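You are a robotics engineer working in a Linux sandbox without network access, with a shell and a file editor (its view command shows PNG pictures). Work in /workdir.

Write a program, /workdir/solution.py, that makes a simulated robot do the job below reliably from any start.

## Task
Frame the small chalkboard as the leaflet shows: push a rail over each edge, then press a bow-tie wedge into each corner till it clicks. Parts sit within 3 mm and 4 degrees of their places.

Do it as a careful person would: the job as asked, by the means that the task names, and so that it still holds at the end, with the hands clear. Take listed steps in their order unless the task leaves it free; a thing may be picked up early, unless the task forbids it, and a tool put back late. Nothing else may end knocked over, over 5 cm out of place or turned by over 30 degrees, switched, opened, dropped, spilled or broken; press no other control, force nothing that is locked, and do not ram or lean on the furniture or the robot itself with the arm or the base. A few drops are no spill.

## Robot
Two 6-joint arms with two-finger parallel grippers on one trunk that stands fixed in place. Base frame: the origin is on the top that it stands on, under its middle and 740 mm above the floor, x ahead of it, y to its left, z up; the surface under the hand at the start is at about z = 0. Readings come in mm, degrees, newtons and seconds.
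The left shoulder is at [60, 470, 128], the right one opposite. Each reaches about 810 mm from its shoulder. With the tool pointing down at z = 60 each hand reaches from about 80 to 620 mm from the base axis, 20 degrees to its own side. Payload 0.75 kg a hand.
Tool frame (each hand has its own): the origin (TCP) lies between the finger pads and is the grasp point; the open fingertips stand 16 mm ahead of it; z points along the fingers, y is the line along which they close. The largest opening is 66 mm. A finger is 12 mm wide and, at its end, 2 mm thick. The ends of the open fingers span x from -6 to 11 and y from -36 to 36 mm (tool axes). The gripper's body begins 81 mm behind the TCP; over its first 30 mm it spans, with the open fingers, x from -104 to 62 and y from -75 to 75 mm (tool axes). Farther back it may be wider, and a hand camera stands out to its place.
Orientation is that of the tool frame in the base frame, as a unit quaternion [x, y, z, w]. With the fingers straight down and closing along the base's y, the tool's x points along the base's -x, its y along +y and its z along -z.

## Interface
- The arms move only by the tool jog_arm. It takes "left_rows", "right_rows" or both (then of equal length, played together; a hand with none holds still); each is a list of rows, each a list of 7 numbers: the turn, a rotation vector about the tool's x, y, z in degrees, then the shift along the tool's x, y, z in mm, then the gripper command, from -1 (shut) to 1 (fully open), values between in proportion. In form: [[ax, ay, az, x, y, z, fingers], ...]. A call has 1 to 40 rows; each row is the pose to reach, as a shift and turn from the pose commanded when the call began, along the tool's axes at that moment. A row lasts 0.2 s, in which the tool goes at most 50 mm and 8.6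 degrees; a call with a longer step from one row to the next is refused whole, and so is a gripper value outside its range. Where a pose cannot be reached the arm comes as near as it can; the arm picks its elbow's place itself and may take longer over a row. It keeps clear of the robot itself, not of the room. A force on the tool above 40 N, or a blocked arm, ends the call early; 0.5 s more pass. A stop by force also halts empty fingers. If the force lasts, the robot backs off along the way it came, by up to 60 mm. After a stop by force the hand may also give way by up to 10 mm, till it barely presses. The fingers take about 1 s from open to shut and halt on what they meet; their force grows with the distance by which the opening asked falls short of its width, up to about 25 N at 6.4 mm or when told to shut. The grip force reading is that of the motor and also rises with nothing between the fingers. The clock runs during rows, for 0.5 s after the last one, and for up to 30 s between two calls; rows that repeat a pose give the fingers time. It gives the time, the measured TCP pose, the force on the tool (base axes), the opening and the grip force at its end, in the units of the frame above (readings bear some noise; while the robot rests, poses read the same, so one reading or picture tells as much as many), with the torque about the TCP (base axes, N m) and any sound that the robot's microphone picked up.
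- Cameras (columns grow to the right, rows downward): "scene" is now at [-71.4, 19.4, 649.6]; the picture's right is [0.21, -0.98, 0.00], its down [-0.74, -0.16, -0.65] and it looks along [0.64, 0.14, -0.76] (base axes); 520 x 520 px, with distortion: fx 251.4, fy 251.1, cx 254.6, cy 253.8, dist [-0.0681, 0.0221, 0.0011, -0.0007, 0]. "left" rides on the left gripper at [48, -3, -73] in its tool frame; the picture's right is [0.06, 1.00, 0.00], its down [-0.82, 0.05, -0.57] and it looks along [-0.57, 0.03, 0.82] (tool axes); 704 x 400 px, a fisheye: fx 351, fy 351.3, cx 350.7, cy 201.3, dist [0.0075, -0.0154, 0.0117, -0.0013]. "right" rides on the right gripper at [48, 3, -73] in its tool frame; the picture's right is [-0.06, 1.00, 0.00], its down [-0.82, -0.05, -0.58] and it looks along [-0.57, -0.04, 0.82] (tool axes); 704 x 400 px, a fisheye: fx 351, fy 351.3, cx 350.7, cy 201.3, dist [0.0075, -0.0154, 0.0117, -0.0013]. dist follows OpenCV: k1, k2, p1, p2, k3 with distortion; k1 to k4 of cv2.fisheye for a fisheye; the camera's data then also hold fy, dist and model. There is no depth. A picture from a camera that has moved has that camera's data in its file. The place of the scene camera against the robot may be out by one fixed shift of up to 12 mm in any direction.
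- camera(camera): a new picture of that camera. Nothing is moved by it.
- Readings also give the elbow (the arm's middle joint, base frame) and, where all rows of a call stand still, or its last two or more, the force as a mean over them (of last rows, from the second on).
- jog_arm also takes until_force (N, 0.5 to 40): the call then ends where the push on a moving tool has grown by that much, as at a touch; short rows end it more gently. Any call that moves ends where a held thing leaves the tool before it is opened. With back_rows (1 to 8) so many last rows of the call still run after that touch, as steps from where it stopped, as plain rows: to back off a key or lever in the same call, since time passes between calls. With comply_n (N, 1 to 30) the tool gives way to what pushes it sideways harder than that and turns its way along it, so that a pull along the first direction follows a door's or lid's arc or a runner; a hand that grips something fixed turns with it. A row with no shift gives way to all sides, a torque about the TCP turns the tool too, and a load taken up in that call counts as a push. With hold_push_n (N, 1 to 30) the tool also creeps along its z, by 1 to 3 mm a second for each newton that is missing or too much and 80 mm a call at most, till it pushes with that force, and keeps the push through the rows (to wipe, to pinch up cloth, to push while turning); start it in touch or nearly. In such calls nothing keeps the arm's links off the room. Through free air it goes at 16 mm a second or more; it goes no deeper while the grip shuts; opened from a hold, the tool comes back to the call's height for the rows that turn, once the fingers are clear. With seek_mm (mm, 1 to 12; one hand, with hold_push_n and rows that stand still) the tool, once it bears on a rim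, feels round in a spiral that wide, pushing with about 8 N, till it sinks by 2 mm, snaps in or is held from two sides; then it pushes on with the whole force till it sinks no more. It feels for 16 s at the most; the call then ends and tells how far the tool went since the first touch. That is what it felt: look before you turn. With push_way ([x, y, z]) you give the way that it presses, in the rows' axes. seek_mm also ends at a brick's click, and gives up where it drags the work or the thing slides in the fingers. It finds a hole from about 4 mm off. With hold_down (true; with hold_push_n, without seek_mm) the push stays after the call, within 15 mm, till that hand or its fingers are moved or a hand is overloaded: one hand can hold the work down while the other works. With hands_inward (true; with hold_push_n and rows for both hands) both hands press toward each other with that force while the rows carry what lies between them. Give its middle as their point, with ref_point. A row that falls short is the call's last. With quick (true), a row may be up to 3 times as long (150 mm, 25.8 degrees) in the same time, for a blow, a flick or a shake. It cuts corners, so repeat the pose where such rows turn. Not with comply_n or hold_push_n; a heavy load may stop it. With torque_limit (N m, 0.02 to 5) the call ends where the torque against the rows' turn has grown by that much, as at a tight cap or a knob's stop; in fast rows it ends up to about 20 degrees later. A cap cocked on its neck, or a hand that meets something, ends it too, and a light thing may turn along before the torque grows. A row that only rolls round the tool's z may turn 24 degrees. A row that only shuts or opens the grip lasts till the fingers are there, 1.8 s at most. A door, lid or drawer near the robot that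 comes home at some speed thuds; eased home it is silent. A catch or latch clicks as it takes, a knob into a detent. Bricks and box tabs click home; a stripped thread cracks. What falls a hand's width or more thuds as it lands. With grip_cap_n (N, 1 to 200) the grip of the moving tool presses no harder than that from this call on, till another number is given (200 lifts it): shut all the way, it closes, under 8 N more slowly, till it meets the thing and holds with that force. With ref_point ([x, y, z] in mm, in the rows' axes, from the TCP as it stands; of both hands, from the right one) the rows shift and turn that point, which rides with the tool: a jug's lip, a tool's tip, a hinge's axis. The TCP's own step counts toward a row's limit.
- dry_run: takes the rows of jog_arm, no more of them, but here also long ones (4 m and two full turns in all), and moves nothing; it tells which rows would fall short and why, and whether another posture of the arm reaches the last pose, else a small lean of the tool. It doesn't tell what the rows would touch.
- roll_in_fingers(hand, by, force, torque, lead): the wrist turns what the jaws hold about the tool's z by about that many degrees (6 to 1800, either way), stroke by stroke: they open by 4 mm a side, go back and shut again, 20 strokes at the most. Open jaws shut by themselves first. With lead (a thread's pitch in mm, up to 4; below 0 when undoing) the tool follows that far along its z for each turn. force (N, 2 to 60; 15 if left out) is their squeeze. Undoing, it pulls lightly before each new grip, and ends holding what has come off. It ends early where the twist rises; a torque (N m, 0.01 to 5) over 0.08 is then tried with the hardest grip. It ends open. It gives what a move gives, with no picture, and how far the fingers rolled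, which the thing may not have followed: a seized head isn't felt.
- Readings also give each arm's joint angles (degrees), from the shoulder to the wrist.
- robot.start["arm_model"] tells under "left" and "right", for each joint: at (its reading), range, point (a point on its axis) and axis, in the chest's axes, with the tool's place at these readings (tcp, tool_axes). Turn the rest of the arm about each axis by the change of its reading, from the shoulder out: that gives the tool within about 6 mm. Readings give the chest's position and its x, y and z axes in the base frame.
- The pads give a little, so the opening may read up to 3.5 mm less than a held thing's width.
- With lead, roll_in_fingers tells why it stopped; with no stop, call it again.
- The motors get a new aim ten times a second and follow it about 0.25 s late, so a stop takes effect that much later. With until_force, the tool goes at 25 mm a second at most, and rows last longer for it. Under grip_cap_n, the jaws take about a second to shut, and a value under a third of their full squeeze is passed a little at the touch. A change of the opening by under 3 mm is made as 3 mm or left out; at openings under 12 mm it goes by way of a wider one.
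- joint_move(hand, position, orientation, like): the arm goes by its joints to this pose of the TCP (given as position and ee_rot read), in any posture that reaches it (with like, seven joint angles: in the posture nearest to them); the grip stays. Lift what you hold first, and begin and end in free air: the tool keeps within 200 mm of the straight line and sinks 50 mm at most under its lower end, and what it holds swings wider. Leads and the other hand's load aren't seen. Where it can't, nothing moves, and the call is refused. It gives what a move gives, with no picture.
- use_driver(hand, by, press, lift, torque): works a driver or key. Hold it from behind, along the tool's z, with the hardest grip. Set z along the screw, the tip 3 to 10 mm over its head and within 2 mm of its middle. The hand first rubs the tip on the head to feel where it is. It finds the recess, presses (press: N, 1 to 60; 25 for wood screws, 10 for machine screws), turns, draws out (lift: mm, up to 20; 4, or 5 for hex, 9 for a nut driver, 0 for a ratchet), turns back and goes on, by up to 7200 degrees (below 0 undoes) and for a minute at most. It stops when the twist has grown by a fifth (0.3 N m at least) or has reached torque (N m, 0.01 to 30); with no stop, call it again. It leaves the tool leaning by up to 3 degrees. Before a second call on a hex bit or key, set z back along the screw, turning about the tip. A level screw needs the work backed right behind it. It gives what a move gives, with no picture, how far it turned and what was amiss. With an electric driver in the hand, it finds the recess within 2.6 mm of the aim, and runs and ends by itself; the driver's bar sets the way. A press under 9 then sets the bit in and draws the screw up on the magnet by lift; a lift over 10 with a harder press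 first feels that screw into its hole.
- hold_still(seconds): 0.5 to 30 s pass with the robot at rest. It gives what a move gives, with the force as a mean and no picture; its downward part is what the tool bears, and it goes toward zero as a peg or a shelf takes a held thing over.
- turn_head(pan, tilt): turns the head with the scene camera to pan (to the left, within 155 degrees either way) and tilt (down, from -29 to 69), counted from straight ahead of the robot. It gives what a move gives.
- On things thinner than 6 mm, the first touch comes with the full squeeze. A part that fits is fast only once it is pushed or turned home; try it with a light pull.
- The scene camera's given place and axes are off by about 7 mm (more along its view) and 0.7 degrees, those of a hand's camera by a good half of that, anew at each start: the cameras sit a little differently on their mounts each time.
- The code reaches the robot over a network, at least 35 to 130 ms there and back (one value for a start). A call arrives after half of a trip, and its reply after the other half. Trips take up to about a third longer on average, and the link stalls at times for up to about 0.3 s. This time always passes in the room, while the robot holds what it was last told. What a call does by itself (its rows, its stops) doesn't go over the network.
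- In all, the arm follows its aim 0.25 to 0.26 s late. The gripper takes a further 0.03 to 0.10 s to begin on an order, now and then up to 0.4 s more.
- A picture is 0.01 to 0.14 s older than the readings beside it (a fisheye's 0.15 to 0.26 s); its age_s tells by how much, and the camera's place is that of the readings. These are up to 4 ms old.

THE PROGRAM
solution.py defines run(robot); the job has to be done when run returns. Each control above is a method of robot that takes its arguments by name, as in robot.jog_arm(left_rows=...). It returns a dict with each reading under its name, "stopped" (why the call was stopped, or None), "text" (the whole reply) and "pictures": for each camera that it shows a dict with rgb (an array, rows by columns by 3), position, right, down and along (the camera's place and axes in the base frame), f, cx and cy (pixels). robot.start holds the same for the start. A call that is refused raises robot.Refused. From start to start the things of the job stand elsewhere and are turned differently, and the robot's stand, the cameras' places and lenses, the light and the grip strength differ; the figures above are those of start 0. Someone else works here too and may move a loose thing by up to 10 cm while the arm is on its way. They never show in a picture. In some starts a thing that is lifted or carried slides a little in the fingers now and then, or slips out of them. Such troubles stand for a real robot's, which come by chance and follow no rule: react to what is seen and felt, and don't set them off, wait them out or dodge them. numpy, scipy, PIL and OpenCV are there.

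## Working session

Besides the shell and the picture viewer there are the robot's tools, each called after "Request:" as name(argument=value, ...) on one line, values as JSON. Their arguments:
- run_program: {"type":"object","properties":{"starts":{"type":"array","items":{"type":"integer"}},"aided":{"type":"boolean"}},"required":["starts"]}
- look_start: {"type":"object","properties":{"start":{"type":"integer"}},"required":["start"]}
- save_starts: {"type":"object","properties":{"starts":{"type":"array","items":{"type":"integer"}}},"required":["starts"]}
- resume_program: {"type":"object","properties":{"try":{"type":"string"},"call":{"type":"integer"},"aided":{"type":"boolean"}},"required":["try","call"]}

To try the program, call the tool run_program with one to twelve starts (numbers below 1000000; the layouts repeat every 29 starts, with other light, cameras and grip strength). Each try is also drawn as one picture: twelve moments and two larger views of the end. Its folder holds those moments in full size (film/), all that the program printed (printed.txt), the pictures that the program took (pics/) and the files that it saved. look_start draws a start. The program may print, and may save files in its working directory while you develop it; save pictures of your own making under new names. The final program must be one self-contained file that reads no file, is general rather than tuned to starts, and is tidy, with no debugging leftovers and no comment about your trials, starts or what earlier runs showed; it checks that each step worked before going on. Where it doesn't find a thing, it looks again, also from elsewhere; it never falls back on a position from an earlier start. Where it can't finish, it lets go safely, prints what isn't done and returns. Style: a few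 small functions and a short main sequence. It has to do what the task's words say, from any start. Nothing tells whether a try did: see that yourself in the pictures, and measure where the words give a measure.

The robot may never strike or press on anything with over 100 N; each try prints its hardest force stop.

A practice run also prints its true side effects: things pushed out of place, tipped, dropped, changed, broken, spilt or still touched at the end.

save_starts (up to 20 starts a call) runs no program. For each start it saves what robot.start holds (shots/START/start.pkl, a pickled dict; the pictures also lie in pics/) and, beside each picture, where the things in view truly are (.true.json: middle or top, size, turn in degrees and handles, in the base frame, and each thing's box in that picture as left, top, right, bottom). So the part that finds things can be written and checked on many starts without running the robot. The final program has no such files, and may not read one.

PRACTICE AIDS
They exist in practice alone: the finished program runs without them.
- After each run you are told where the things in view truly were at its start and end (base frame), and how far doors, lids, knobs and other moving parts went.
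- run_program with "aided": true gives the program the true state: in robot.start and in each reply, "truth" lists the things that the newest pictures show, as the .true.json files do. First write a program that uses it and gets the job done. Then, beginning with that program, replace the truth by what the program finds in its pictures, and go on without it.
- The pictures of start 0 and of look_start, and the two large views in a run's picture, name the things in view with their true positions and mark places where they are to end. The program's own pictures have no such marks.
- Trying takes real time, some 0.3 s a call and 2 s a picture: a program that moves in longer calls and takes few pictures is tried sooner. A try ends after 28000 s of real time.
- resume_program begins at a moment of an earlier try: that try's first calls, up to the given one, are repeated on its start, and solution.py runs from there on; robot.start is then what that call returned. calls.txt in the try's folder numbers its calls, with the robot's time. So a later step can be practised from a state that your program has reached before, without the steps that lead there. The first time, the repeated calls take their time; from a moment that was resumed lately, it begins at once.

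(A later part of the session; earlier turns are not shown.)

```bash
cd /workdir && ls && wc -l src/*.py dev/*.py && cat build.sh && cat src/a_geometry.py src/b_shapes.py
```

```text
__pycache__
build.sh
dev
pics
runs
shots
solution.py
src
start0
   101 src/a_geometry.py
    76 src/b_shapes.py
   176 src/c_pictures.py
   143 src/d_world.py
   221 src/e_arm.py
   112 src/f_finding.py
   202 src/g_handling.py
   124 src/h_job.py
    39 src/i_main.py
    39 dev/base.py
    54 dev/ctl0.py
    19 dev/e1.py
    17 dev/e10.py
     5 dev/e11.py
    28 dev/e12.py
    32 dev/e2.py
    30 dev/e3.py
    32 dev/e4.py
    19 dev/e5.py
    36 dev/e6.py
    10 dev/e7.py
    29 dev/e8.py
    14 dev/e9.py
    62 dev/fit0.py
   115 dev/hooks.py
    55 dev/k1.py
    24 dev/kin0.py
    16 dev/kin1.py
    11 dev/lay.py
     9 dev/lay2.py
    25 dev/lay3.py
    46 dev/lib.py
    13 dev/mont.py
     1 dev/snap.py
     5 dev/sub.py
    13 dev/t1.py
    54 dev/t10.py
    15 dev/t11.py
    12 dev/t12.py
    10 dev/t13.py
    14 dev/t14.py
    10 dev/t15.py
    25 dev/t16.py
    10 dev/t17.py
    15 dev/t18.py
    26 dev/t19.py
    11 dev/t2.py
    11 dev/t20.py
    11 dev/t21.py
    23 dev/t22.py
     9 dev/t23.py
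     7 dev/t24.py
    12 dev/t25.py
     4 dev/t26.py
    16 dev/t3.py
    32 dev/t4.py
    15 dev/t5.py
    15 dev/t6.py
    20 dev/t7.py
     9 dev/t8.py
    23 dev/t9.py
    14 dev/v.py
    32 dev/vis0.py
  2408 total
#!/bin/bash
cd /workdir; cat src/[a-y]_*.py "$@" > solution.py; python -m py_compile solution.py && wc -l solution.py
"""Frames the chalkboard: four rails over its edges, then a wedge into each corner.

The head camera finds the parts. Each hand camera calibrates its arm on the board and
measures every part again before and after it is touched. The left hand assembles; the
right hand only brings over what the left cannot reach. Units: mm, degrees, newtons.
"""
import contextlib
import itertools

import cv2
import numpy as np
from scipy.linalg import block_diag
from scipy.ndimage import distance_transform_edt, gaussian_filter1d, map_coordinates
from scipy.spatial import ConvexHull
from scipy.spatial.transform import Rotation


class Trouble(Exception):
    """A step did not work."""


# ---------------------------------------------------------------- geometry

def turn(vector):
    return cv2.Rodrigues(np.radians(np.asarray(vector, float)))[0]


def rotvec(R):
    return Rotation.from_matrix(R).as_rotvec(degrees=True)


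def rx(a):
    return turn([a, 0, 0])


def ry(a):
    return turn([0, a, 0])


def rz(a):
    return turn([0, 0, a])


def wrap(a, period=360):
    return (a + period / 2) % period - period / 2


def bearing(v):
    return np.degrees(np.arctan2(v[1], v[0]))


def norm(v):
    return np.linalg.norm(v, axis=-1)


def on_mat(pose, z=0.0):
    """The point at height z over a pose (x, y, yaw)."""
    return np.array([pose[0], pose[1], z])


def shifted(pose, x, y, yaw=0.0):
    """The pose that lies at (x, y, yaw) as seen from the given one."""
    return pose + rz(pose[2]) @ [x, y, yaw]


def relative(pose, to):
    x, y, yaw = rz(-to[2]) @ (pose - to)
    return np.array([x, y, wrap(yaw)])


UP = np.array([0.0, 0.0, 1.0])
DOWN = np.diag([-1.0, 1.0, -1.0])
SHOULDER = np.array([60.0, 470.0, 128.0])
UPPER_ARM = np.array([59.55, 0.0, 300.04])
FOREARM, HAND = 300.0, 199.75
FLANGE = ry(-90) @ DOWN


def forward(side, q):
    """Tool position and axes at the joint angles q; side is 1 (left) or -1."""
    base = rz(-side * q[0])
    fore = base @ ry(q[1] + q[2] - 90)
    R = fore @ rx(-side * q[3]) @ ry(q[4]) @ rx(-side * q[5]) @ FLANGE
    wrist = SHOULDER * [1, side, 1] + base @ ry(q[1]) @ UPPER_ARM + FOREARM * fore[:, 0]
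    return wrist + HAND * R[:, 2], R


def inverse(side, p, R):
    """Joint angles for a tool pose; beyond its reach the arm is stretched out."""
    d = p - HAND * R[:, 2] - SHOULDER * [1, side, 1]
    upper = norm(UPPER_ARM)
    span = min(norm(d), upper + FOREARM - 1e-6)
    crank = np.arctan2(UPPER_ARM[0], UPPER_ARM[2])
    lift = np.arccos((upper**2 + span**2 - FOREARM**2) / (2 * upper * span))
    bend = np.arccos((upper**2 + FOREARM**2 - span**2) / (2 * upper * FOREARM))
    q2, q3 = np.degrees([np.arctan2(norm(d[:2]), d[2]) - lift - crank, np.pi - bend + crank])
    M = (rz(bearing(d)) @ ry(q2 + q3 - 90)).T @ R @ FLANGE.T
    return np.array([-side * bearing(d), q2, q3, -side * bearing([-M[2, 0], M[1, 0]]),
                     np.degrees(np.arccos(M[0, 0])), -side * bearing([M[0, 2], M[0, 1]])])


# ---------------------------------------------------------------- shapes

class Shape:
    """Points along the edges of a thing made of convex pieces (which may join at x = 0)."""

    def __init__(self, material, pieces, spacing, footprint=None, rims=()):
        self.material, self.footprint = material, footprint
        self.hull = np.unique(ConvexHull(np.vstack(pieces)).equations.round(4), axis=0)
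        edges = []
        for corners in map(np.array, pieces):
            hull = ConvexHull(corners)
            faces = hull.equations[:, :3]
            for i, k in itertools.product(range(len(faces)), range(3)):
                j = hull.neighbors[i, k]
                a, b = corners[np.delete(hull.simplices[i], k)]
                if j > i and faces[i] @ faces[j] < 0.9999 and (a[0] or b[0]):
                    edges.append((a, b, faces[i], faces[j], False))
        for rim in map(np.array, rims):
            for a, b in zip(rim, rim[1:]):
                inward = rim.mean(0) - (a + b) / 2
                edges.append((a, b, UP, inward / norm(inward) - UP, True))
        rows = []
        for a, b, *rest in edges:
            n = max(1, int(norm(b - a) / (2 if rest[-1] else spacing)))
            rows += [(a + (b - a) * (k + 0.5) / n, (b - a) / norm(b - a), *rest) for k in range(n)]
        self.points, self.along, self.face, self.next_face, self.is_rim = map(np.array, zip(*rows))

    def outline(self, eye):
        """Which of the points lie on a contour as seen from eye."""
        sight = eye - self.points
        return self.is_rim | ((sight * self.face).sum(1) * (sight * self.next_face).sum(1) < 0)

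    def distance(self, points):
        """About how far points in the shape's frame are outside it."""
        return (points @ self.hull[:, :3].T + self.hull[:, 3]).max(-1)

    def hides(self, points, eye):
        """Which of the points are behind the shape or right beside it, as seen from eye."""
        rate = (eye - points) @ self.hull[:, :3].T + 1e-9
        crossing = (1.5 - points @ self.hull[:, :3].T - self.hull[:, 3]) / rate
        return np.where(rate < 0, crossing, 0).max(1).clip(0) < np.where(rate > 0, crossing, 1).min(1)


def pocket_rim(end):
    """Rim of the half socket in the mitre at one end (1 or -1) of a rail."""
    corners = [(5.25, 0), (9.2, 14.2), (-9.2, 14.2), (-5.25, 0)]
    return [[end * x, y, 22] for x, y, _ in (shifted(np.array([90, 2, 135]), *c) for c in corners)]


def wedge_half(end):
    """Corners of one half of a wedge, which is chamfered above and below."""
    return [[end * x, sign * (4.9 + x * 0.29 - inset), z] for z, inset in ((0, 1.4), (1.4, 0), (12.5, 0), (13.8, 1.3))
            for x in (0, 13.9 - inset) for sign in (-1, 1)]


def finger_tip(sign, width):
    """Corners of the last 30 mm of a finger, in the tool frame."""
    return [[x, sign * (width / 2 + y), z]
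            for xs, ys, z in [((9.1, -0.8), (-0.56, 1.06), 16), ((14.4, -14.1), (3.56, 16.5), -14)]
            for x in xs for y in ys]


RAIL_PROFILE = [(-18, 0), (18, 0), (18, 19.8), (15.8, 22), (-15.8, 22), (-18, 19.8)]
BOARD = Shape('slate', [list(itertools.product((-80, 80), (-80, 80), (6, 10)))], 5,
              [(-80, -80), (80, -80), (80, 80), (-80, 80)])
RAIL = Shape('brown', [[(end * (92 - y), y, z) for end in (-1, 1) for y, z in RAIL_PROFILE]], 4,
             [(-110, -18), (110, -18), (74, 18), (-74, 18)], [pocket_rim(1), pocket_rim(-1)])
WEDGE = Shape('walnut', [wedge_half(1), wedge_half(-1)], 1.5,
              [(-14, -9), (0, -5), (14, -9), (14, 9), (0, 5), (-14, 9)])
FINGERS = Shape('dark', [finger_tip(sign, 66) for sign in (-1, 1)], 2)
TIP = np.array([4.0, 0.0, 17.9])
HAND_POINTS = np.array([(x, sign * y, z) for sign in (-1, 1) for x, y, z in [
    (4, 27, 10), (-14, 37, -14), (14, 37, -14), (-28, 43, -60), (28, 43, -60), (-25, 75, -81), (25, 75, -81),
    (62, 10, -73), (-65, 35, -100), (-104, 35, -105), (-104, 35, -145), (45, 45, -200), (-45, 45, -200)]])
```

```bash
cd /workdir && cat src/c_pictures.py src/d_world.py
```

```text
# ---------------------------------------------------------------- pictures

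def above(value, limit, softness):
    return 0.5 + 0.5 * np.tanh((value - limit) / (2 * softness))


def sample(image, uv):
    uv = uv.astype(np.float32)
    return cv2.remap(image, uv[..., 0], uv[..., 1], cv2.INTER_LINEAR, borderValue=np.nan)


class Picture:
    """A picture with its lens and a map (0 to 1) for each material."""

    def __init__(self, data):
        self.data = data
        self.R = np.array([data['right'], data['down'], data['along']], float).T
        self.R = Rotation.from_matrix(self.R).as_matrix()
        self.p = np.array(data['position'], float)
        self.rgb = cv2.GaussianBlur(data['rgb'].astype(np.float32), (0, 0), 0.7) + 4
        r, g, b = np.log(self.rgb).transpose(2, 0, 1)
        green = (r - g < -0.08) & (b < g) & (g > 3.8)
        if green.sum() < 500:
            green[:] = True
        red, blue, light = (v - np.median(v[green]) for v in (r - g, b - g, g))
        brown = above(red, 0.25, 0.035)
        self.maps = {
            'light': light,
            'mat': above(-red, -0.09, 0.02),
            'dark': above(-light, 0.3, 0.06),
            'brown': brown,
            'wood': brown * above(-blue, 0.17, 0.03),
            'walnut': above(red - blue, 0.17, 0.03) * above(blue, -0.22, 0.03) * above(-light, 0.25, 0.07),
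            'slate': above(red, 0.08, 0.02) * above(blue, 0.03, 0.03) * above(-light, 0.25, 0.06)}

    def pixels(self, X):
        """Pixels of points given in the camera's frame."""
        d, k = self.data, self.data['dist']
        x, y, z = np.moveaxis(X, -1, 0)
        if d['model'] == 'fisheye':
            r = np.hypot(x, y) + 1e-9
            t = np.arctan2(r, z)
            gain = t * np.polyval([*k[::-1], 1], t * t) / r
            u, v = x * gain, y * gain
        else:
            x, y = x / np.maximum(z, 1), y / np.maximum(z, 1)
            r2 = x * x + y * y
            gain = np.polyval([k[4], k[1], k[0], 1], r2)
            u = x * gain + 2 * k[2] * x * y + k[3] * (r2 + 2 * x * x)
            v = y * gain + 2 * k[3] * x * y + k[2] * (r2 + 2 * y * y)
        return np.stack([u * d['f'] + d['cx'], v * d['fy'] + d['cy']], -1)

    def hide(self, points, margin):
        """Marks the hull of points (camera's frame) as not seen."""
        hull = cv2.convexHull(np.int32(np.round(self.pixels(points))))
        for image in self.maps.values():
            cv2.fillConvexPoly(image, hull, np.nan)
            cv2.polylines(image, [hull], True, np.nan, 2 * margin)

    def from_above(self, material, grid, z):
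        """A material's map over a grid of places at height z; NaN where it is not seen."""
        points = np.dstack([grid, np.full(grid.shape[:2], z)])
        return sample(self.maps[material], self.pixels((points - self.p) @ self.R))

    def edges(self, shape, R, t, others, reach):
        """Finds the contour of a shape at (R, t), among others, within reach pixels.

        Gives the points found, their pixels and normals, and the points that could have been seen."""
        X = shape.points @ R.T + t
        i = shape.outline(-R.T @ t) & (~shape.is_rim | (reach <= 6))
        for other, M, origin in others:
            # An edge does not show in front of a thing of its own colour either.
            depth = np.where(shape.is_rim | (other is not shape), 1, 3)[:, None]
            i &= ~other.hides((X * depth - origin) @ M, -origin @ M)
        i = np.flatnonzero(i)
        if not len(i):
            return i, np.zeros((0, 2)), np.zeros((0, 2)), i
        X = X[i]
        uv = self.pixels(X)
        normal = (self.pixels(X + 0.1 * shape.along[i] @ R.T) - uv)[:, ::-1] * [1, -1]
        outward = self.pixels(X + 0.1 * (shape.face + shape.next_face)[i] @ R.T) - uv
        normal *= (np.sign((normal * outward).sum(1)) / (norm(normal) + 1e-9))[:, None]
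        s = np.arange(-reach - 3, reach + 3.1, 0.5)
        lines = uv[:, None] + normal[:, None] * s[:, None]
        profile = np.where(shape.is_rim[i, None], 2 * sample(self.maps['light'], lines),
                           sample(self.maps[shape.material], lines))
        drop = -7.5 * gaussian_filter1d(profile, 2.5, order=1, mode='nearest', truncate=2.4)
        in_view = i[np.isfinite(drop[:, len(s) // 2])]
        drop = np.nan_to_num(drop)
        rows, columns = np.arange(len(uv)), np.arange(len(s))
        k = np.argmax(drop * np.exp(-0.5 * (s / reach)**2) * (abs(s) <= reach), 1)
        colours = np.nan_to_num(sample(self.rgb, lines))
        slope = norm(gaussian_filter1d(colours, 1.2, axis=1, order=1, mode='nearest'))
        peak = np.argmax(slope * (abs(columns - k[:, None]) <= 3), 1).clip(1, len(s) - 2)
        a, b, c = (slope[rows, peak + step] for step in (-1, 0, 1))
        found = (drop[rows, k] > 0.3) & (b >= a) & (b >= c)
        offset = s[peak] + 0.25 * (a - c) / np.minimum(a - 2 * b + c, -1e-6)
        return i[found], (uv + normal * offset[:, None])[found], normal[found], in_view


def fit(picture, placed, x0, cov, reach, count=1):
    """Refines the estimate (x0, cov) till the first count of the things placed(x) match the picture.

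    A thing is (shape, R, t). Gives the new estimate, the share of their contours that fits, and for
    the first thing that share among its lengthwise edges or among its other ones, whichever is less."""
    x0, prior = np.append(x0, 0.0), np.linalg.inv(block_diag(cov, 0.25))
    x = x0.copy()
    for reach in [r for r in (36, 24, 16, 10, 6, 4, 3, 2) if r <= reach]:
        things = placed(x[:-1])
        edges = [picture.edges(*things[k], things[:k] + things[k + 1:], reach) for k in range(count)]

        def misses(x):
            return [((picture.pixels(shape.points[i] @ R.T + t) - uv) * normal).sum(1) + x[-1]
                    for (shape, R, t), (i, uv, normal, _) in zip(placed(x[:-1]), edges)]

        miss = np.concatenate(misses(x))
        J = np.array([np.concatenate(misses(x + step)) - miss for step in 0.01 * np.eye(len(x))]).T / 0.01
        scale, start = max(0.5, reach / 6), x
        for _ in range(8):
            weighted = J.T / (1 + ((miss + J @ (x - start)) / scale)**2) / max(1.25, scale)**2
            information = prior + weighted @ J
            x = start + np.linalg.solve(information, prior @ (x0 - start) - weighted @ miss)
    fitting, in_view = [e[0][abs(miss) < 1.2] for miss, e in zip(misses(x), edges)], [e[3] for e in edges]
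    lengthwise = abs(things[0][0].along[:, 0]) > 0.9
    share = sum(map(len, fitting)) / max(sum(map(len, in_view)), 20)
    least = min(kind[fitting[0]].sum() / max(kind[in_view[0]].sum(), 8) for kind in (lengthwise, ~lengthwise))
    return x[:-1], np.linalg.inv(information)[:-1, :-1], share, least


def grid_around(centre, radius, cell):
    steps = np.arange(-(radius // cell), radius // cell + 1) * cell
    return np.stack(np.meshgrid(centre[0] + steps, centre[1] + steps), -1)


def stencil(shape, yaw, cell, grow=0.0):
    """Top view of a shape, grown by some mm, as a small map."""
    half = int((norm(np.array(shape.footprint)).max() + 14) / cell)
    image = np.zeros((8 * half + 4, 8 * half + 4), np.float32)
    corners = np.int32((np.array(shape.footprint) @ rz(yaw)[:2, :2].T * 4 / cell + 4 * half + 1.5) * 16)
    cv2.fillPoly(image, [corners], 1, shift=4)
    if grow:
        cv2.polylines(image, [corners], True, 1, int(8 * grow / cell), shift=4)
    return cv2.resize(image, None, fx=0.25, fy=0.25, interpolation=cv2.INTER_AREA)


def search(picture, shape, centre, radius, others=(), yaws=None, cell=2.0):
    """Yields (score, pose) of a shape's matches within radius of centre, the best first."""
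    material, heights, period, step = {BOARD: ('slate', [10], 90, 3), RAIL: ('brown', [1, 11, 20], 360, 3),
                                       WEDGE: ('walnut', [3, 12], 180, 12)}[shape]
    grid = grid_around(centre, radius + norm(np.array(shape.footprint)).max() + 14, cell)
    solid = np.min([picture.from_above(material, grid, z) for z in heights], 0)
    bare = np.max([picture.from_above('mat', grid, z) for z in heights], 0) if shape is WEDGE else 1 - solid
    solid, bare = np.nan_to_num(solid - 0.5), np.nan_to_num(bare - 0.5)
    best, best_yaw = np.full(solid.shape, -1.0), np.zeros(solid.shape)
    for yaw in np.arange(*(yaws or (0, period)), step):
        inside = stencil(shape, yaw, cell)
        ring = stencil(shape, yaw, cell, 9) - inside
        score = cv2.filter2D(solid, -1, inside / inside.sum()) + cv2.filter2D(bare, -1, ring / ring.sum())
        best_yaw[score > best] = yaw
        best = np.maximum(best, score)
    best[norm(grid - centre[:2]) > radius] = -1
    for part in others:
        best[covered(grid, part.shape, part.pose, 6)] = -1
    while True:
        at = np.unravel_index(best.argmax(), best.shape)
        pose = np.append(grid[at], best_yaw[at])
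        yield best[at], pose
        best[covered(grid, shape, pose, 16)] = -1


def covered(points, shape, pose, margin):
    """Which of the points (x, y) lie within a margin of the box round a shape."""
    local = (points[..., :2] - pose[:2]) @ rz(pose[2])[:2, :2]
    return (abs(local) <= np.max(np.abs(shape.footprint), 0) + margin).all(-1)


# ---------------------------------------------------------------- what is known

class World:
    """One joint estimate of the robot's errors and of the parts' poses, and what else stands about."""

    def __init__(self, robot):
        self.robot, self.x, self.cov = robot, np.zeros(0), np.zeros((0, 0))
        self.left, self.right, self.head = Arm(self, 'left'), Arm(self, 'right'), Head(self)
        self.board, self.parts, self.rails, self.wedges = None, [], {}, {}
        self.room = None

    def add(self, sigmas):
        self.x = np.append(self.x, np.zeros(len(sigmas)))
        self.cov = block_diag(self.cov, np.diag(np.square(sigmas)))
        return slice(len(self.x) - len(sigmas), len(self.x))

    def frame(self):
        return [self.board, *self.rails.values()]

    def loose(self, shape=None):
        placed = self.frame() + list(self.wedges.values())
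        return [part for part in self.parts if part not in placed and shape in (None, part.shape)]

    def others(self, part):
        return [other for other in self.parts if other is not part]

    def allow_shift(self, sigma):
        for part in self.frame():
            part.put(part.pose, sigma)

    def home(self, edge, out=0.0):
        """The pose of the rail of an edge, or that many mm short of it."""
        return shifted(shifted(self.board.pose, 0, 0, edge), 0, -92 - out)

    def pockets(self, corner):
        """The wedge's pose in the corner after an edge, by each of the two rails that meet there."""
        return (shifted(self.rails[corner].pose, 90, 2, 45),
                shifted(self.rails[(corner + 90) % 360].pose, -90, 2, -45))

    def socket(self, corner):
        one, other = self.pockets(corner)
        return shifted(one, *relative(other, one) / 2)


class Part:
    """A thing that lies flat at height z, with its pose (x, y, yaw) kept in the world's estimate."""

    def __init__(self, world, shape, pose):
        self.world, self.shape, self.slot, self.z = world, shape, world.add(np.zeros(3)), 0.0
        self.put(pose, 6)

    @property
    def pose(self):
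        return self.world.x[self.slot].copy()

    def put(self, pose, sigma):
        """The part may have moved: it is now about at pose."""
        world = self.world
        world.x[self.slot] = pose
        world.cov[self.slot, self.slot] += np.diag([1, 1, 9 if self.shape is WEDGE else 0.5]) * sigma**2
        if self not in world.parts:
            world.parts.append(self)

    def points(self, pose=None):
        pose = self.pose if pose is None else pose
        return self.shape.points @ rz(pose[2]).T + on_mat(pose, self.z)

    def distance(self, points):
        return self.shape.distance((points - on_mat(self.pose, self.z)) @ rz(self.pose[2]))


class Room:
    """The free space round all that is neither mat nor part, from one picture of the head camera."""
    CELL, LEVEL = 5.0, 10.0

    def __init__(self, picture, parts):
        self.grid = grid_around((340, 130), 700, self.CELL)
        levels = np.arange(0, 300, self.LEVEL)
        standing = np.ones(self.grid.shape[:2], bool)
        for part in parts:
            standing &= ~covered(self.grid, part.shape, part.pose, 12)
        height = np.zeros(standing.shape)
        for z in levels:
            standing &= picture.from_above('mat', self.grid, z) < 0.2
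            height += self.LEVEL * standing
        height[height < 25] = 0
        # The tall things are leaflets, which lean back from their foot.
        behind_foot = np.zeros(height.shape)
        for k in range(1, height.shape[1]):
            behind_foot[:, k] = (behind_foot[:, k - 1] + self.CELL) * (height[:, k] > 0)
        height = np.where(height > 200, np.minimum(height, 2 * behind_foot), height)
        self.free = self.CELL * np.array([distance_transform_edt(height <= z) - distance_transform_edt(height > z)
                                          for z in levels - self.LEVEL * (levels > 0)], np.float32)

    def clearance(self, points):
        """Level distance from each point to the nearest obstacle of its height."""
        cells = (points - on_mat(self.grid[0, 0])) / [self.CELL, self.CELL, self.LEVEL]
        return map_coordinates(self.free, np.moveaxis(cells, -1, 0)[[2, 1, 0]], order=1, mode='nearest')


class Eye:
    """A camera whose errors are part of the world's estimate."""
    load = None

    def measure(self, picture, reach, part=None):
        """Fits the frame, and a part if one is given, to a picture; tells whether they are really there."""
        world, n = self.world, len(self.world.x)
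        parts = list(dict.fromkeys([part or world.board] + world.frame()))
        everything = list(dict.fromkeys(parts + world.parts))
        in_hand = [self.load.seen()] if self.load else []

        def placed(x):
            p, R = self.camera(x)
            p, R = p + x[n:n + 3], turn(x[n + 3:]) @ R
            return [(part.shape, R.T @ rz(x[part.slot][2]), R.T @ (on_mat(x[part.slot], part.z) - p))
                    for part in everything] + in_hand

        jitter = np.diag(np.square([0.3] * 3 + [0.1] * 3))
        x, cov, share, least = fit(picture, placed, np.append(world.x, np.zeros(6)),
                                   block_diag(world.cov, jitter), reach, len(parts))
        good = least > 0.45 if part else share > 0.5
        if good:
            world.x, world.cov = x[:n].copy(), cov[:n, :n]
        return good


class Head(Eye):
    def __init__(self, world):
        self.world, self.slot = world, world.add([9.0] * 3 + [0.7] * 3)
        self.pan = world.robot.start['head pan, tilt'][0]

    def picture(self, pan=0, tilt=55):
        self.world.robot.turn_head(pan=self.pan + pan, tilt=tilt)
        picture = Picture(self.world.robot.camera(camera='scene')['pictures']['scene'])
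        self.stated = picture.p, picture.R
        picture.p, picture.R = self.camera()
        return picture

    def camera(self, x=None):
        errors = (self.world.x if x is None else x)[self.slot]
        return self.stated[0] + errors[:3], self.stated[1] @ turn(errors[3:])
```

```bash
cd /workdir && cat src/e_arm.py src/f_finding.py
```

```text
# ---------------------------------------------------------------- arms

def short_steps(poses):
    """The poses after the first, with more put in where a step is too long for one row."""
    for (p0, R0), (p1, R1) in zip(poses, poses[1:]):
        spin = rotvec(R1 @ R0.T)
        n = int(max(norm(p1 - p0) / 48, norm(spin) / 8.3)) + 1
        yield from ((p0 + (p1 - p0) * k, turn(spin * k) @ R0) for k in np.arange(1, n + 1) / n)


class Arm(Eye):
    """An arm with its camera. Poses are true ones: the readings plus the calibrated errors."""

    def __init__(self, world, name):
        self.world, self.robot, self.name = world, world.robot, name
        self.side = 1 if name == 'left' else -1
        # Errors of the six joints, of the shoulder's place, and of the camera's place and axes.
        self.slot = world.add([2.5] * 6 + [3.0] * 2 + [3.0, 3.0, 7.0] + [0.5] * 3)
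        self.grip, self.calibrated = 1.0, False
        self.read(self.robot.start)
        self.command = self.reading
        picture = Picture(self.robot.start['pictures'][name])
        p, R = self.reading
        self.mount = np.array([47.6, -2.9 * self.side, -73.1]), R.T @ picture.R

    def read(self, reply):
        self.reply = reply
        self.reading = (np.array(reply[self.name + '_position'], float),
                        Rotation.from_quat(reply[self.name + '_ee_rot']).as_matrix())
        self.q = inverse(self.side, *self.reading)
        self.width = reply[self.name + '_gripper_width']
        self.force = np.array(reply[self.name + '_ft_force'], float)

    def pose_at(self, q, x=None):
        errors = (self.world.x if x is None else x)[self.slot]
        p, R = forward(self.side, q + errors[:6])
        return p + on_mat(errors[6:]), R

    def pose(self, x=None):
        return self.pose_at(self.q, x)

    def joints(self, p, R):
        """The joint readings at which the tool is truly at this pose."""
        errors = self.world.x[self.slot]
        return inverse(self.side, p - on_mat(errors[6:]), R) - errors[:6]

    def camera_in_hand(self, x=None):
        errors = (self.world.x if x is None else x)[self.slot]
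        t, M = self.mount
        return t + M @ errors[8:11], M @ turn(errors[11:])

    def camera(self, x=None):
        (p, R), (t, M) = self.pose(x), self.camera_in_hand(x)
        return p + R @ t, R @ M

    def picture(self, data=None):
        """A picture from the hand with the fingers masked."""
        picture = Picture(data or self.robot.camera(camera=self.name)['pictures'][self.name])
        picture.p, picture.R = self.camera()
        t, M = self.camera_in_hand()
        for sign in (-1, 1):
            h = self.width / 2
            root = [(x, sign * (h + y), z) for x, y, z in
                    [(18, 27, -30), (22, 60, -42), (10, 150, -50), (-40, 150, -50), (-30, 7, -50), (-20, 9, -70)]]
            picture.hide((np.array(finger_tip(sign, self.width) + root) - t) @ M, 4)
        return picture

    def find_fingers(self, pictures):
        """Calibrates the camera's place on the hand by the open fingertips."""
        world = self.world
        picture = Picture({**pictures[0], 'rgb': np.max([data['rgb'] for data in pictures], 0)})

        def placed(x):
            t, M = self.camera_in_hand(x)
            return [(FINGERS, M.T, M.T @ (x[-3:] - t))]

        x, cov, share, _ = fit(picture, placed, np.append(world.x, np.zeros(3)),
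                               block_diag(world.cov, 0.1 * np.eye(3)), 36)
        if share > 0.4:
            world.x, world.cov = x[:-3], cov[:-3, :-3]
        return share > 0.4

    @staticmethod
    def friction(q):
        """How far each joint rests from its command after rising and after falling angles."""
        lever = (ry(q[1]) @ UPPER_ARM)[0] / FOREARM
        return np.array([[-0.1, -0.7 + 0.7 * lever, -0.48, -0.15, -0.22, -0.18],
                         [0.1, 0.9 + 1.3 * lever, 0.44, 0.15, 0.3, 0.22]])

    def rows(self, poses):
        p0, R0 = self.command
        return [[*rotvec(R0.T @ R).tolist(), *(R0.T @ (p - p0)).tolist(), self.grip] for p, R in poses]

    @property
    def aim(self):
        return inverse(self.side, *self.command)

    def send(self, aims, **options):
        """Commands joint angles as they are; tells whether the arm went through all of them."""
        poses = list(short_steps([self.command] + [forward(self.side, aim) for aim in aims]))
        for k in range(0, len(poses), 40):
            self.read(self.robot.jog_arm(**{self.name + '_rows': self.rows(poses[k:k + 40])}, **options))
            if self.reply['stopped'] or 'out of reach' in self.reply['text']:
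                self.command = self.reading
                return False
            self.command = poses[k:k + 40][-1]
        return True

    def path(self, goals, step):
        """Joint readings along straight lines through the goals (p, R)."""
        p0, q0, path = self.pose()[0], self.q, []
        for p, R in goals:
            q1 = self.joints(p, R)
            n = int(max(norm(p - p0) / step, abs(q1 - q0).max() * 5 / step)) + 1
            path += [self.joints(p0 + (p - p0) * k, self.pose_at(q0 + (q1 - q0) * k)[1])
                     for k in np.arange(1, n + 1) / n]
            p0, q0 = p, q1
        return path

    def at_ease(self, q):
        """The command under which the joints stay at q with nothing pulling on them."""
        return q - self.friction(q).mean(0)

    def move(self, *goals, step=25.0, until_force=None):
        """Goes through the goals with each joint's friction allowed for.

        A move in free air ends at ease, and its miss corrects what is taken to be the robot's command."""
        start = last = self.q
        lag, aims = self.q - self.aim, []
        for q in self.path(goals, step):
            needed = np.where(q > last, *self.friction(q))
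            moves = abs(q - last) > 0.05 + 0.1 * abs(needed - lag)
            lag, last = np.where(moves, needed, lag), np.where(moves, q, last)
            aims.append(last - lag)
        if until_force:
            self.send(aims + aims[-1:], until_force=until_force)
        elif self.send(aims + 3 * aims[-1:] + [self.at_ease(last)]):
            self.command = forward(self.side, self.aim + 0.4 * np.clip(self.q - last, -1, 1) * (last != start))

    def reach(self, p, R, within):
        """Goes to a pose in free air, and corrects what it misses by."""
        for _ in range(4):
            self.move((p, R), step=10)
            if norm((self.pose()[0] - p) * [1, 1, 0.4]) < within:
                return
        raise Trouble(f'the {self.name} hand does not get where it is to go')

    def line_up(self, point, target, within):
        """Turns the wrist till bowing the shoulder would take a point of the hand through a target.

        The joints stick in short moves, so each correction takes a run-up and ends at ease."""
        def place(q):
            p, R = self.pose_at(q)
            return p + R @ point

        joints = np.eye(6)[[1, 3, 4]]
        for _ in range(10):
            rates = np.array([place(self.q + 0.1 * joint) - place(self.q) for joint in joints]) / 0.1
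            turns = np.linalg.solve(rates.T, target - place(self.q))
            off = (abs(turns) * norm(rates) > within) * [0, 1, 1]
            if not off.any():
                return
            aim = self.aim + 0.7 * (turns * off) @ joints
            self.send([aim + k * off @ joints for k in (-1.3, -1.3, -1.3, -0.5, 0.25, 0.25, 0.25, 0.25, 0, 0)])

    def bow(self, step, count):
        """Lowers the hand by the shoulder alone, on a line that friction cannot bend. Yields after each step."""
        shoulder = np.eye(6)[1]
        self.send([self.aim + shoulder * (self.q - self.aim - self.friction(self.q)[0])])
        for _ in range(count):
            yield
            if not self.send(3 * [self.aim + step * shoulder]):
                break
        yield

    def ease(self):
        self.send(2 * [self.at_ease(self.q)])

    def open_to(self, width):
        self.grip = float(width / 33 - 1)
        self.send(4 * [self.aim])

    def effort(self, p, R):
        """How awkward a pose is: inf out of reach, high near obstacles and near the arm's limits."""
        q = self.joints(p, R)
        if not (q[1] < 67 and 35 < q[2] < 173 and 12 < q[4] < 122 and abs(q[3]) < 85 and abs(q[5]) < 170):
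            return np.inf
        points = np.vstack([HAND_POINTS, self.load.points()]) if self.load else HAND_POINTS
        points = p + points @ R.T
        crowding = np.maximum(0, 18 - self.world.room.clearance(points))
        too_low = np.maximum(0, 36 - points[:len(HAND_POINTS), 2][HAND_POINTS[:, 2] < -50])
        return (crowding**2).sum() / 18 + too_low.sum() + 0.3 * max(0, 55 - q[2])

    def can_reach(self, p, R):
        """Asks the robot whether the arm would stay clear of itself at a pose."""
        rows = self.rows([forward(self.side, q) for q in self.path([(p, R)], 400)])
        return f'row {len(rows)}' not in self.robot.dry_run(**{self.name + '_rows': rows})['text']

    def travel(self, p, R):
        """Goes to a pose in free air, by way of open space where the hand or its load needs room to turn."""
        p0, R0 = self.pose()
        open_space = np.array([250.0, 200.0 * self.side, max(p0[2], p[2])])
        routes = [[(p0 + k * (open_space - p0), R0), (p + j * (open_space - p), R), (p, R)]
                  for k in (0, 0.3, 0.7) for j in (0, 0.3, 0.7)]

        def cost(route):
            poses = [self.pose_at(q) for q in self.path(route, 70)]
            return max(min(self.effort(*pose), 999) for pose in poses) + 0.3 * len(poses)

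        self.move(*min(routes, key=cost))
        if norm(self.pose()[0] - p) > 20:
            raise Trouble(f'the {self.name} arm did not get where it was to go')

    def park(self):
        p, R = self.pose()
        goal = np.array([250.0, 480.0, 290.0] if self.side > 0 else [240.0, -380.0, 260.0])
        if norm(p - goal) > 30:
            drawn_back = p - 0.1 * on_mat(p - SHOULDER * [1, self.side, 1])
            self.move((on_mat(p, max(p[2], 55)), R), (on_mat(drawn_back, max(p[2], 170)), R), (goal, DOWN))


# ---------------------------------------------------------------- finding the parts

def tool_axes(yaw, lean):
    """Fingers down and leaning away from the camera's side, which faces the direction yaw."""
    return rz(yaw) @ ry(-lean) @ DOWN


def view(arm, target, yaw, lean, distance):
    """A picture of a point from some distance, or None if the arm cannot get there."""
    R = tool_axes(yaw, lean)
    p = target - R @ (distance * ry(-22) @ UP + arm.mount[0])
    if arm.effort(p, R) < 10 and arm.can_reach(p, R):
        arm.travel(p, R)
        return arm.picture()


def facing(arm, point):
    return bearing(point[:2] - (SHOULDER * [1, arm.side, 1])[:2])


def calibrate(arm):
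    """Finds the arm's errors from its fingertips and from several views of the board."""
    world, good = arm.world, 0
    arm.open_to(66)
    if not arm.find_fingers([world.robot.start['pictures'][arm.name], arm.picture().data]):
        raise Trouble(f'the {arm.name} camera does not show the fingers')
    if arm is world.left:
        views = [(0, 0, 270), (-50, 0, 230), (-110, 0, 230), (-160, 0, 240), (-60, 15, 230), (50, -10, 230)]
    else:
        ahead = facing(arm, world.board.pose)
        views = [(ahead, 30, 380), (ahead - 28, 25, 330), (ahead + 28, 25, 330), (ahead, 10, 300)]
    for yaw, lean, distance in views:
        picture = view(arm, on_mat(world.board.pose, 10), yaw, lean, distance)
        good += bool(picture and arm.measure(picture, 36 if good < 2 else 16))
    if good < 2:
        raise Trouble(f'the {arm.name} camera does not find the board')
    arm.calibrated = True


def use(arm):
    """Gets an arm ready for work, with the other one out of its way."""
    (arm.world.right if arm is arm.world.left else arm.world.left).park()
    if not arm.calibrated:
        calibrate(arm)
    return arm


def find_board(world):
    world.right.park()
    world.left.park()
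    for pan, tilt in HEAD_VIEWS:
        picture = world.head.picture(pan, tilt)
        score, pose = next(search(picture, BOARD, np.array([330, 150]), 400, cell=3))
        if score > 0.55:
            world.board = Part(world, BOARD, [*pose[:2], wrap(pose[2], 90)])
            world.head.measure(picture, 4)
            world.room = Room(picture, [world.board])
            use(world.left)
            return
    raise Trouble('the board was not found')


def pictures_of_mat(world):
    """Pictures from the head and then, for as long as more are asked for, from the hands."""
    for pan, tilt in HEAD_VIEWS:
        yield world.head.picture(pan, tilt)
    for arm, x, y in [(world.left, 350, 100), (world.left, 450, 400), (world.left, 250, 350), (world.left, 320, 600),
                      (world.left, 170, 100), (world.right, 250, -180), (world.right, 470, -170)]:
        target = np.array([x, y, 0.0])
        yield view(use(arm), target, facing(arm, target), 0, 300)


def survey(world):
    """Finds all the loose parts anew."""
    world.right.park()
    world.left.park()
    earlier = world.loose()
    world.parts = [part for part in world.parts if part not in earlier]
    for k, picture in enumerate(filter(None, pictures_of_mat(world))):
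        for shape, least in (RAIL, 0.55), (WEDGE, 0.15):
            missing = 4 - sum(part.shape is shape for part in world.parts)
            matches = search(picture, shape, np.array([330, 170]), 520, world.parts, cell=3)
            for _, pose in itertools.islice(itertools.takewhile(lambda m: m[0] > least, matches), missing):
                same = [part for part in earlier if part.shape is shape and norm((part.pose - pose)[:2]) < 8]
                if same:
                    world.parts.append(same[0])
                else:
                    Part(world, shape, pose)
        if k == 0:
            world.room = Room(picture, world.parts)
        if len(world.parts) == 9:
            return
    raise Trouble('not all parts were found')


def look(arm, part):
    """Measures a part from close by; tells whether it lies as it was thought to."""
    world, picture, before = arm.world, arm.picture(), part.pose
    if not arm.measure(picture, 10, part):
        spin = 12 if part.shape is RAIL else 90
        _, pose = next(search(picture, part.shape, before, 24, world.others(part),
                              (before[2] - spin, before[2] + spin + 1), 1.5))
        for along in (0, -10, 10):
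            part.put(shifted(pose, along, 0), 3)
            if arm.measure(picture, 10, part):
                break
        else:
            part.put(before, 3)
            raise Trouble('a part is not where it was')
    return norm((part.pose - before)[:2]) < 8 and abs(wrap(part.pose[2] - before[2])) < 12
```

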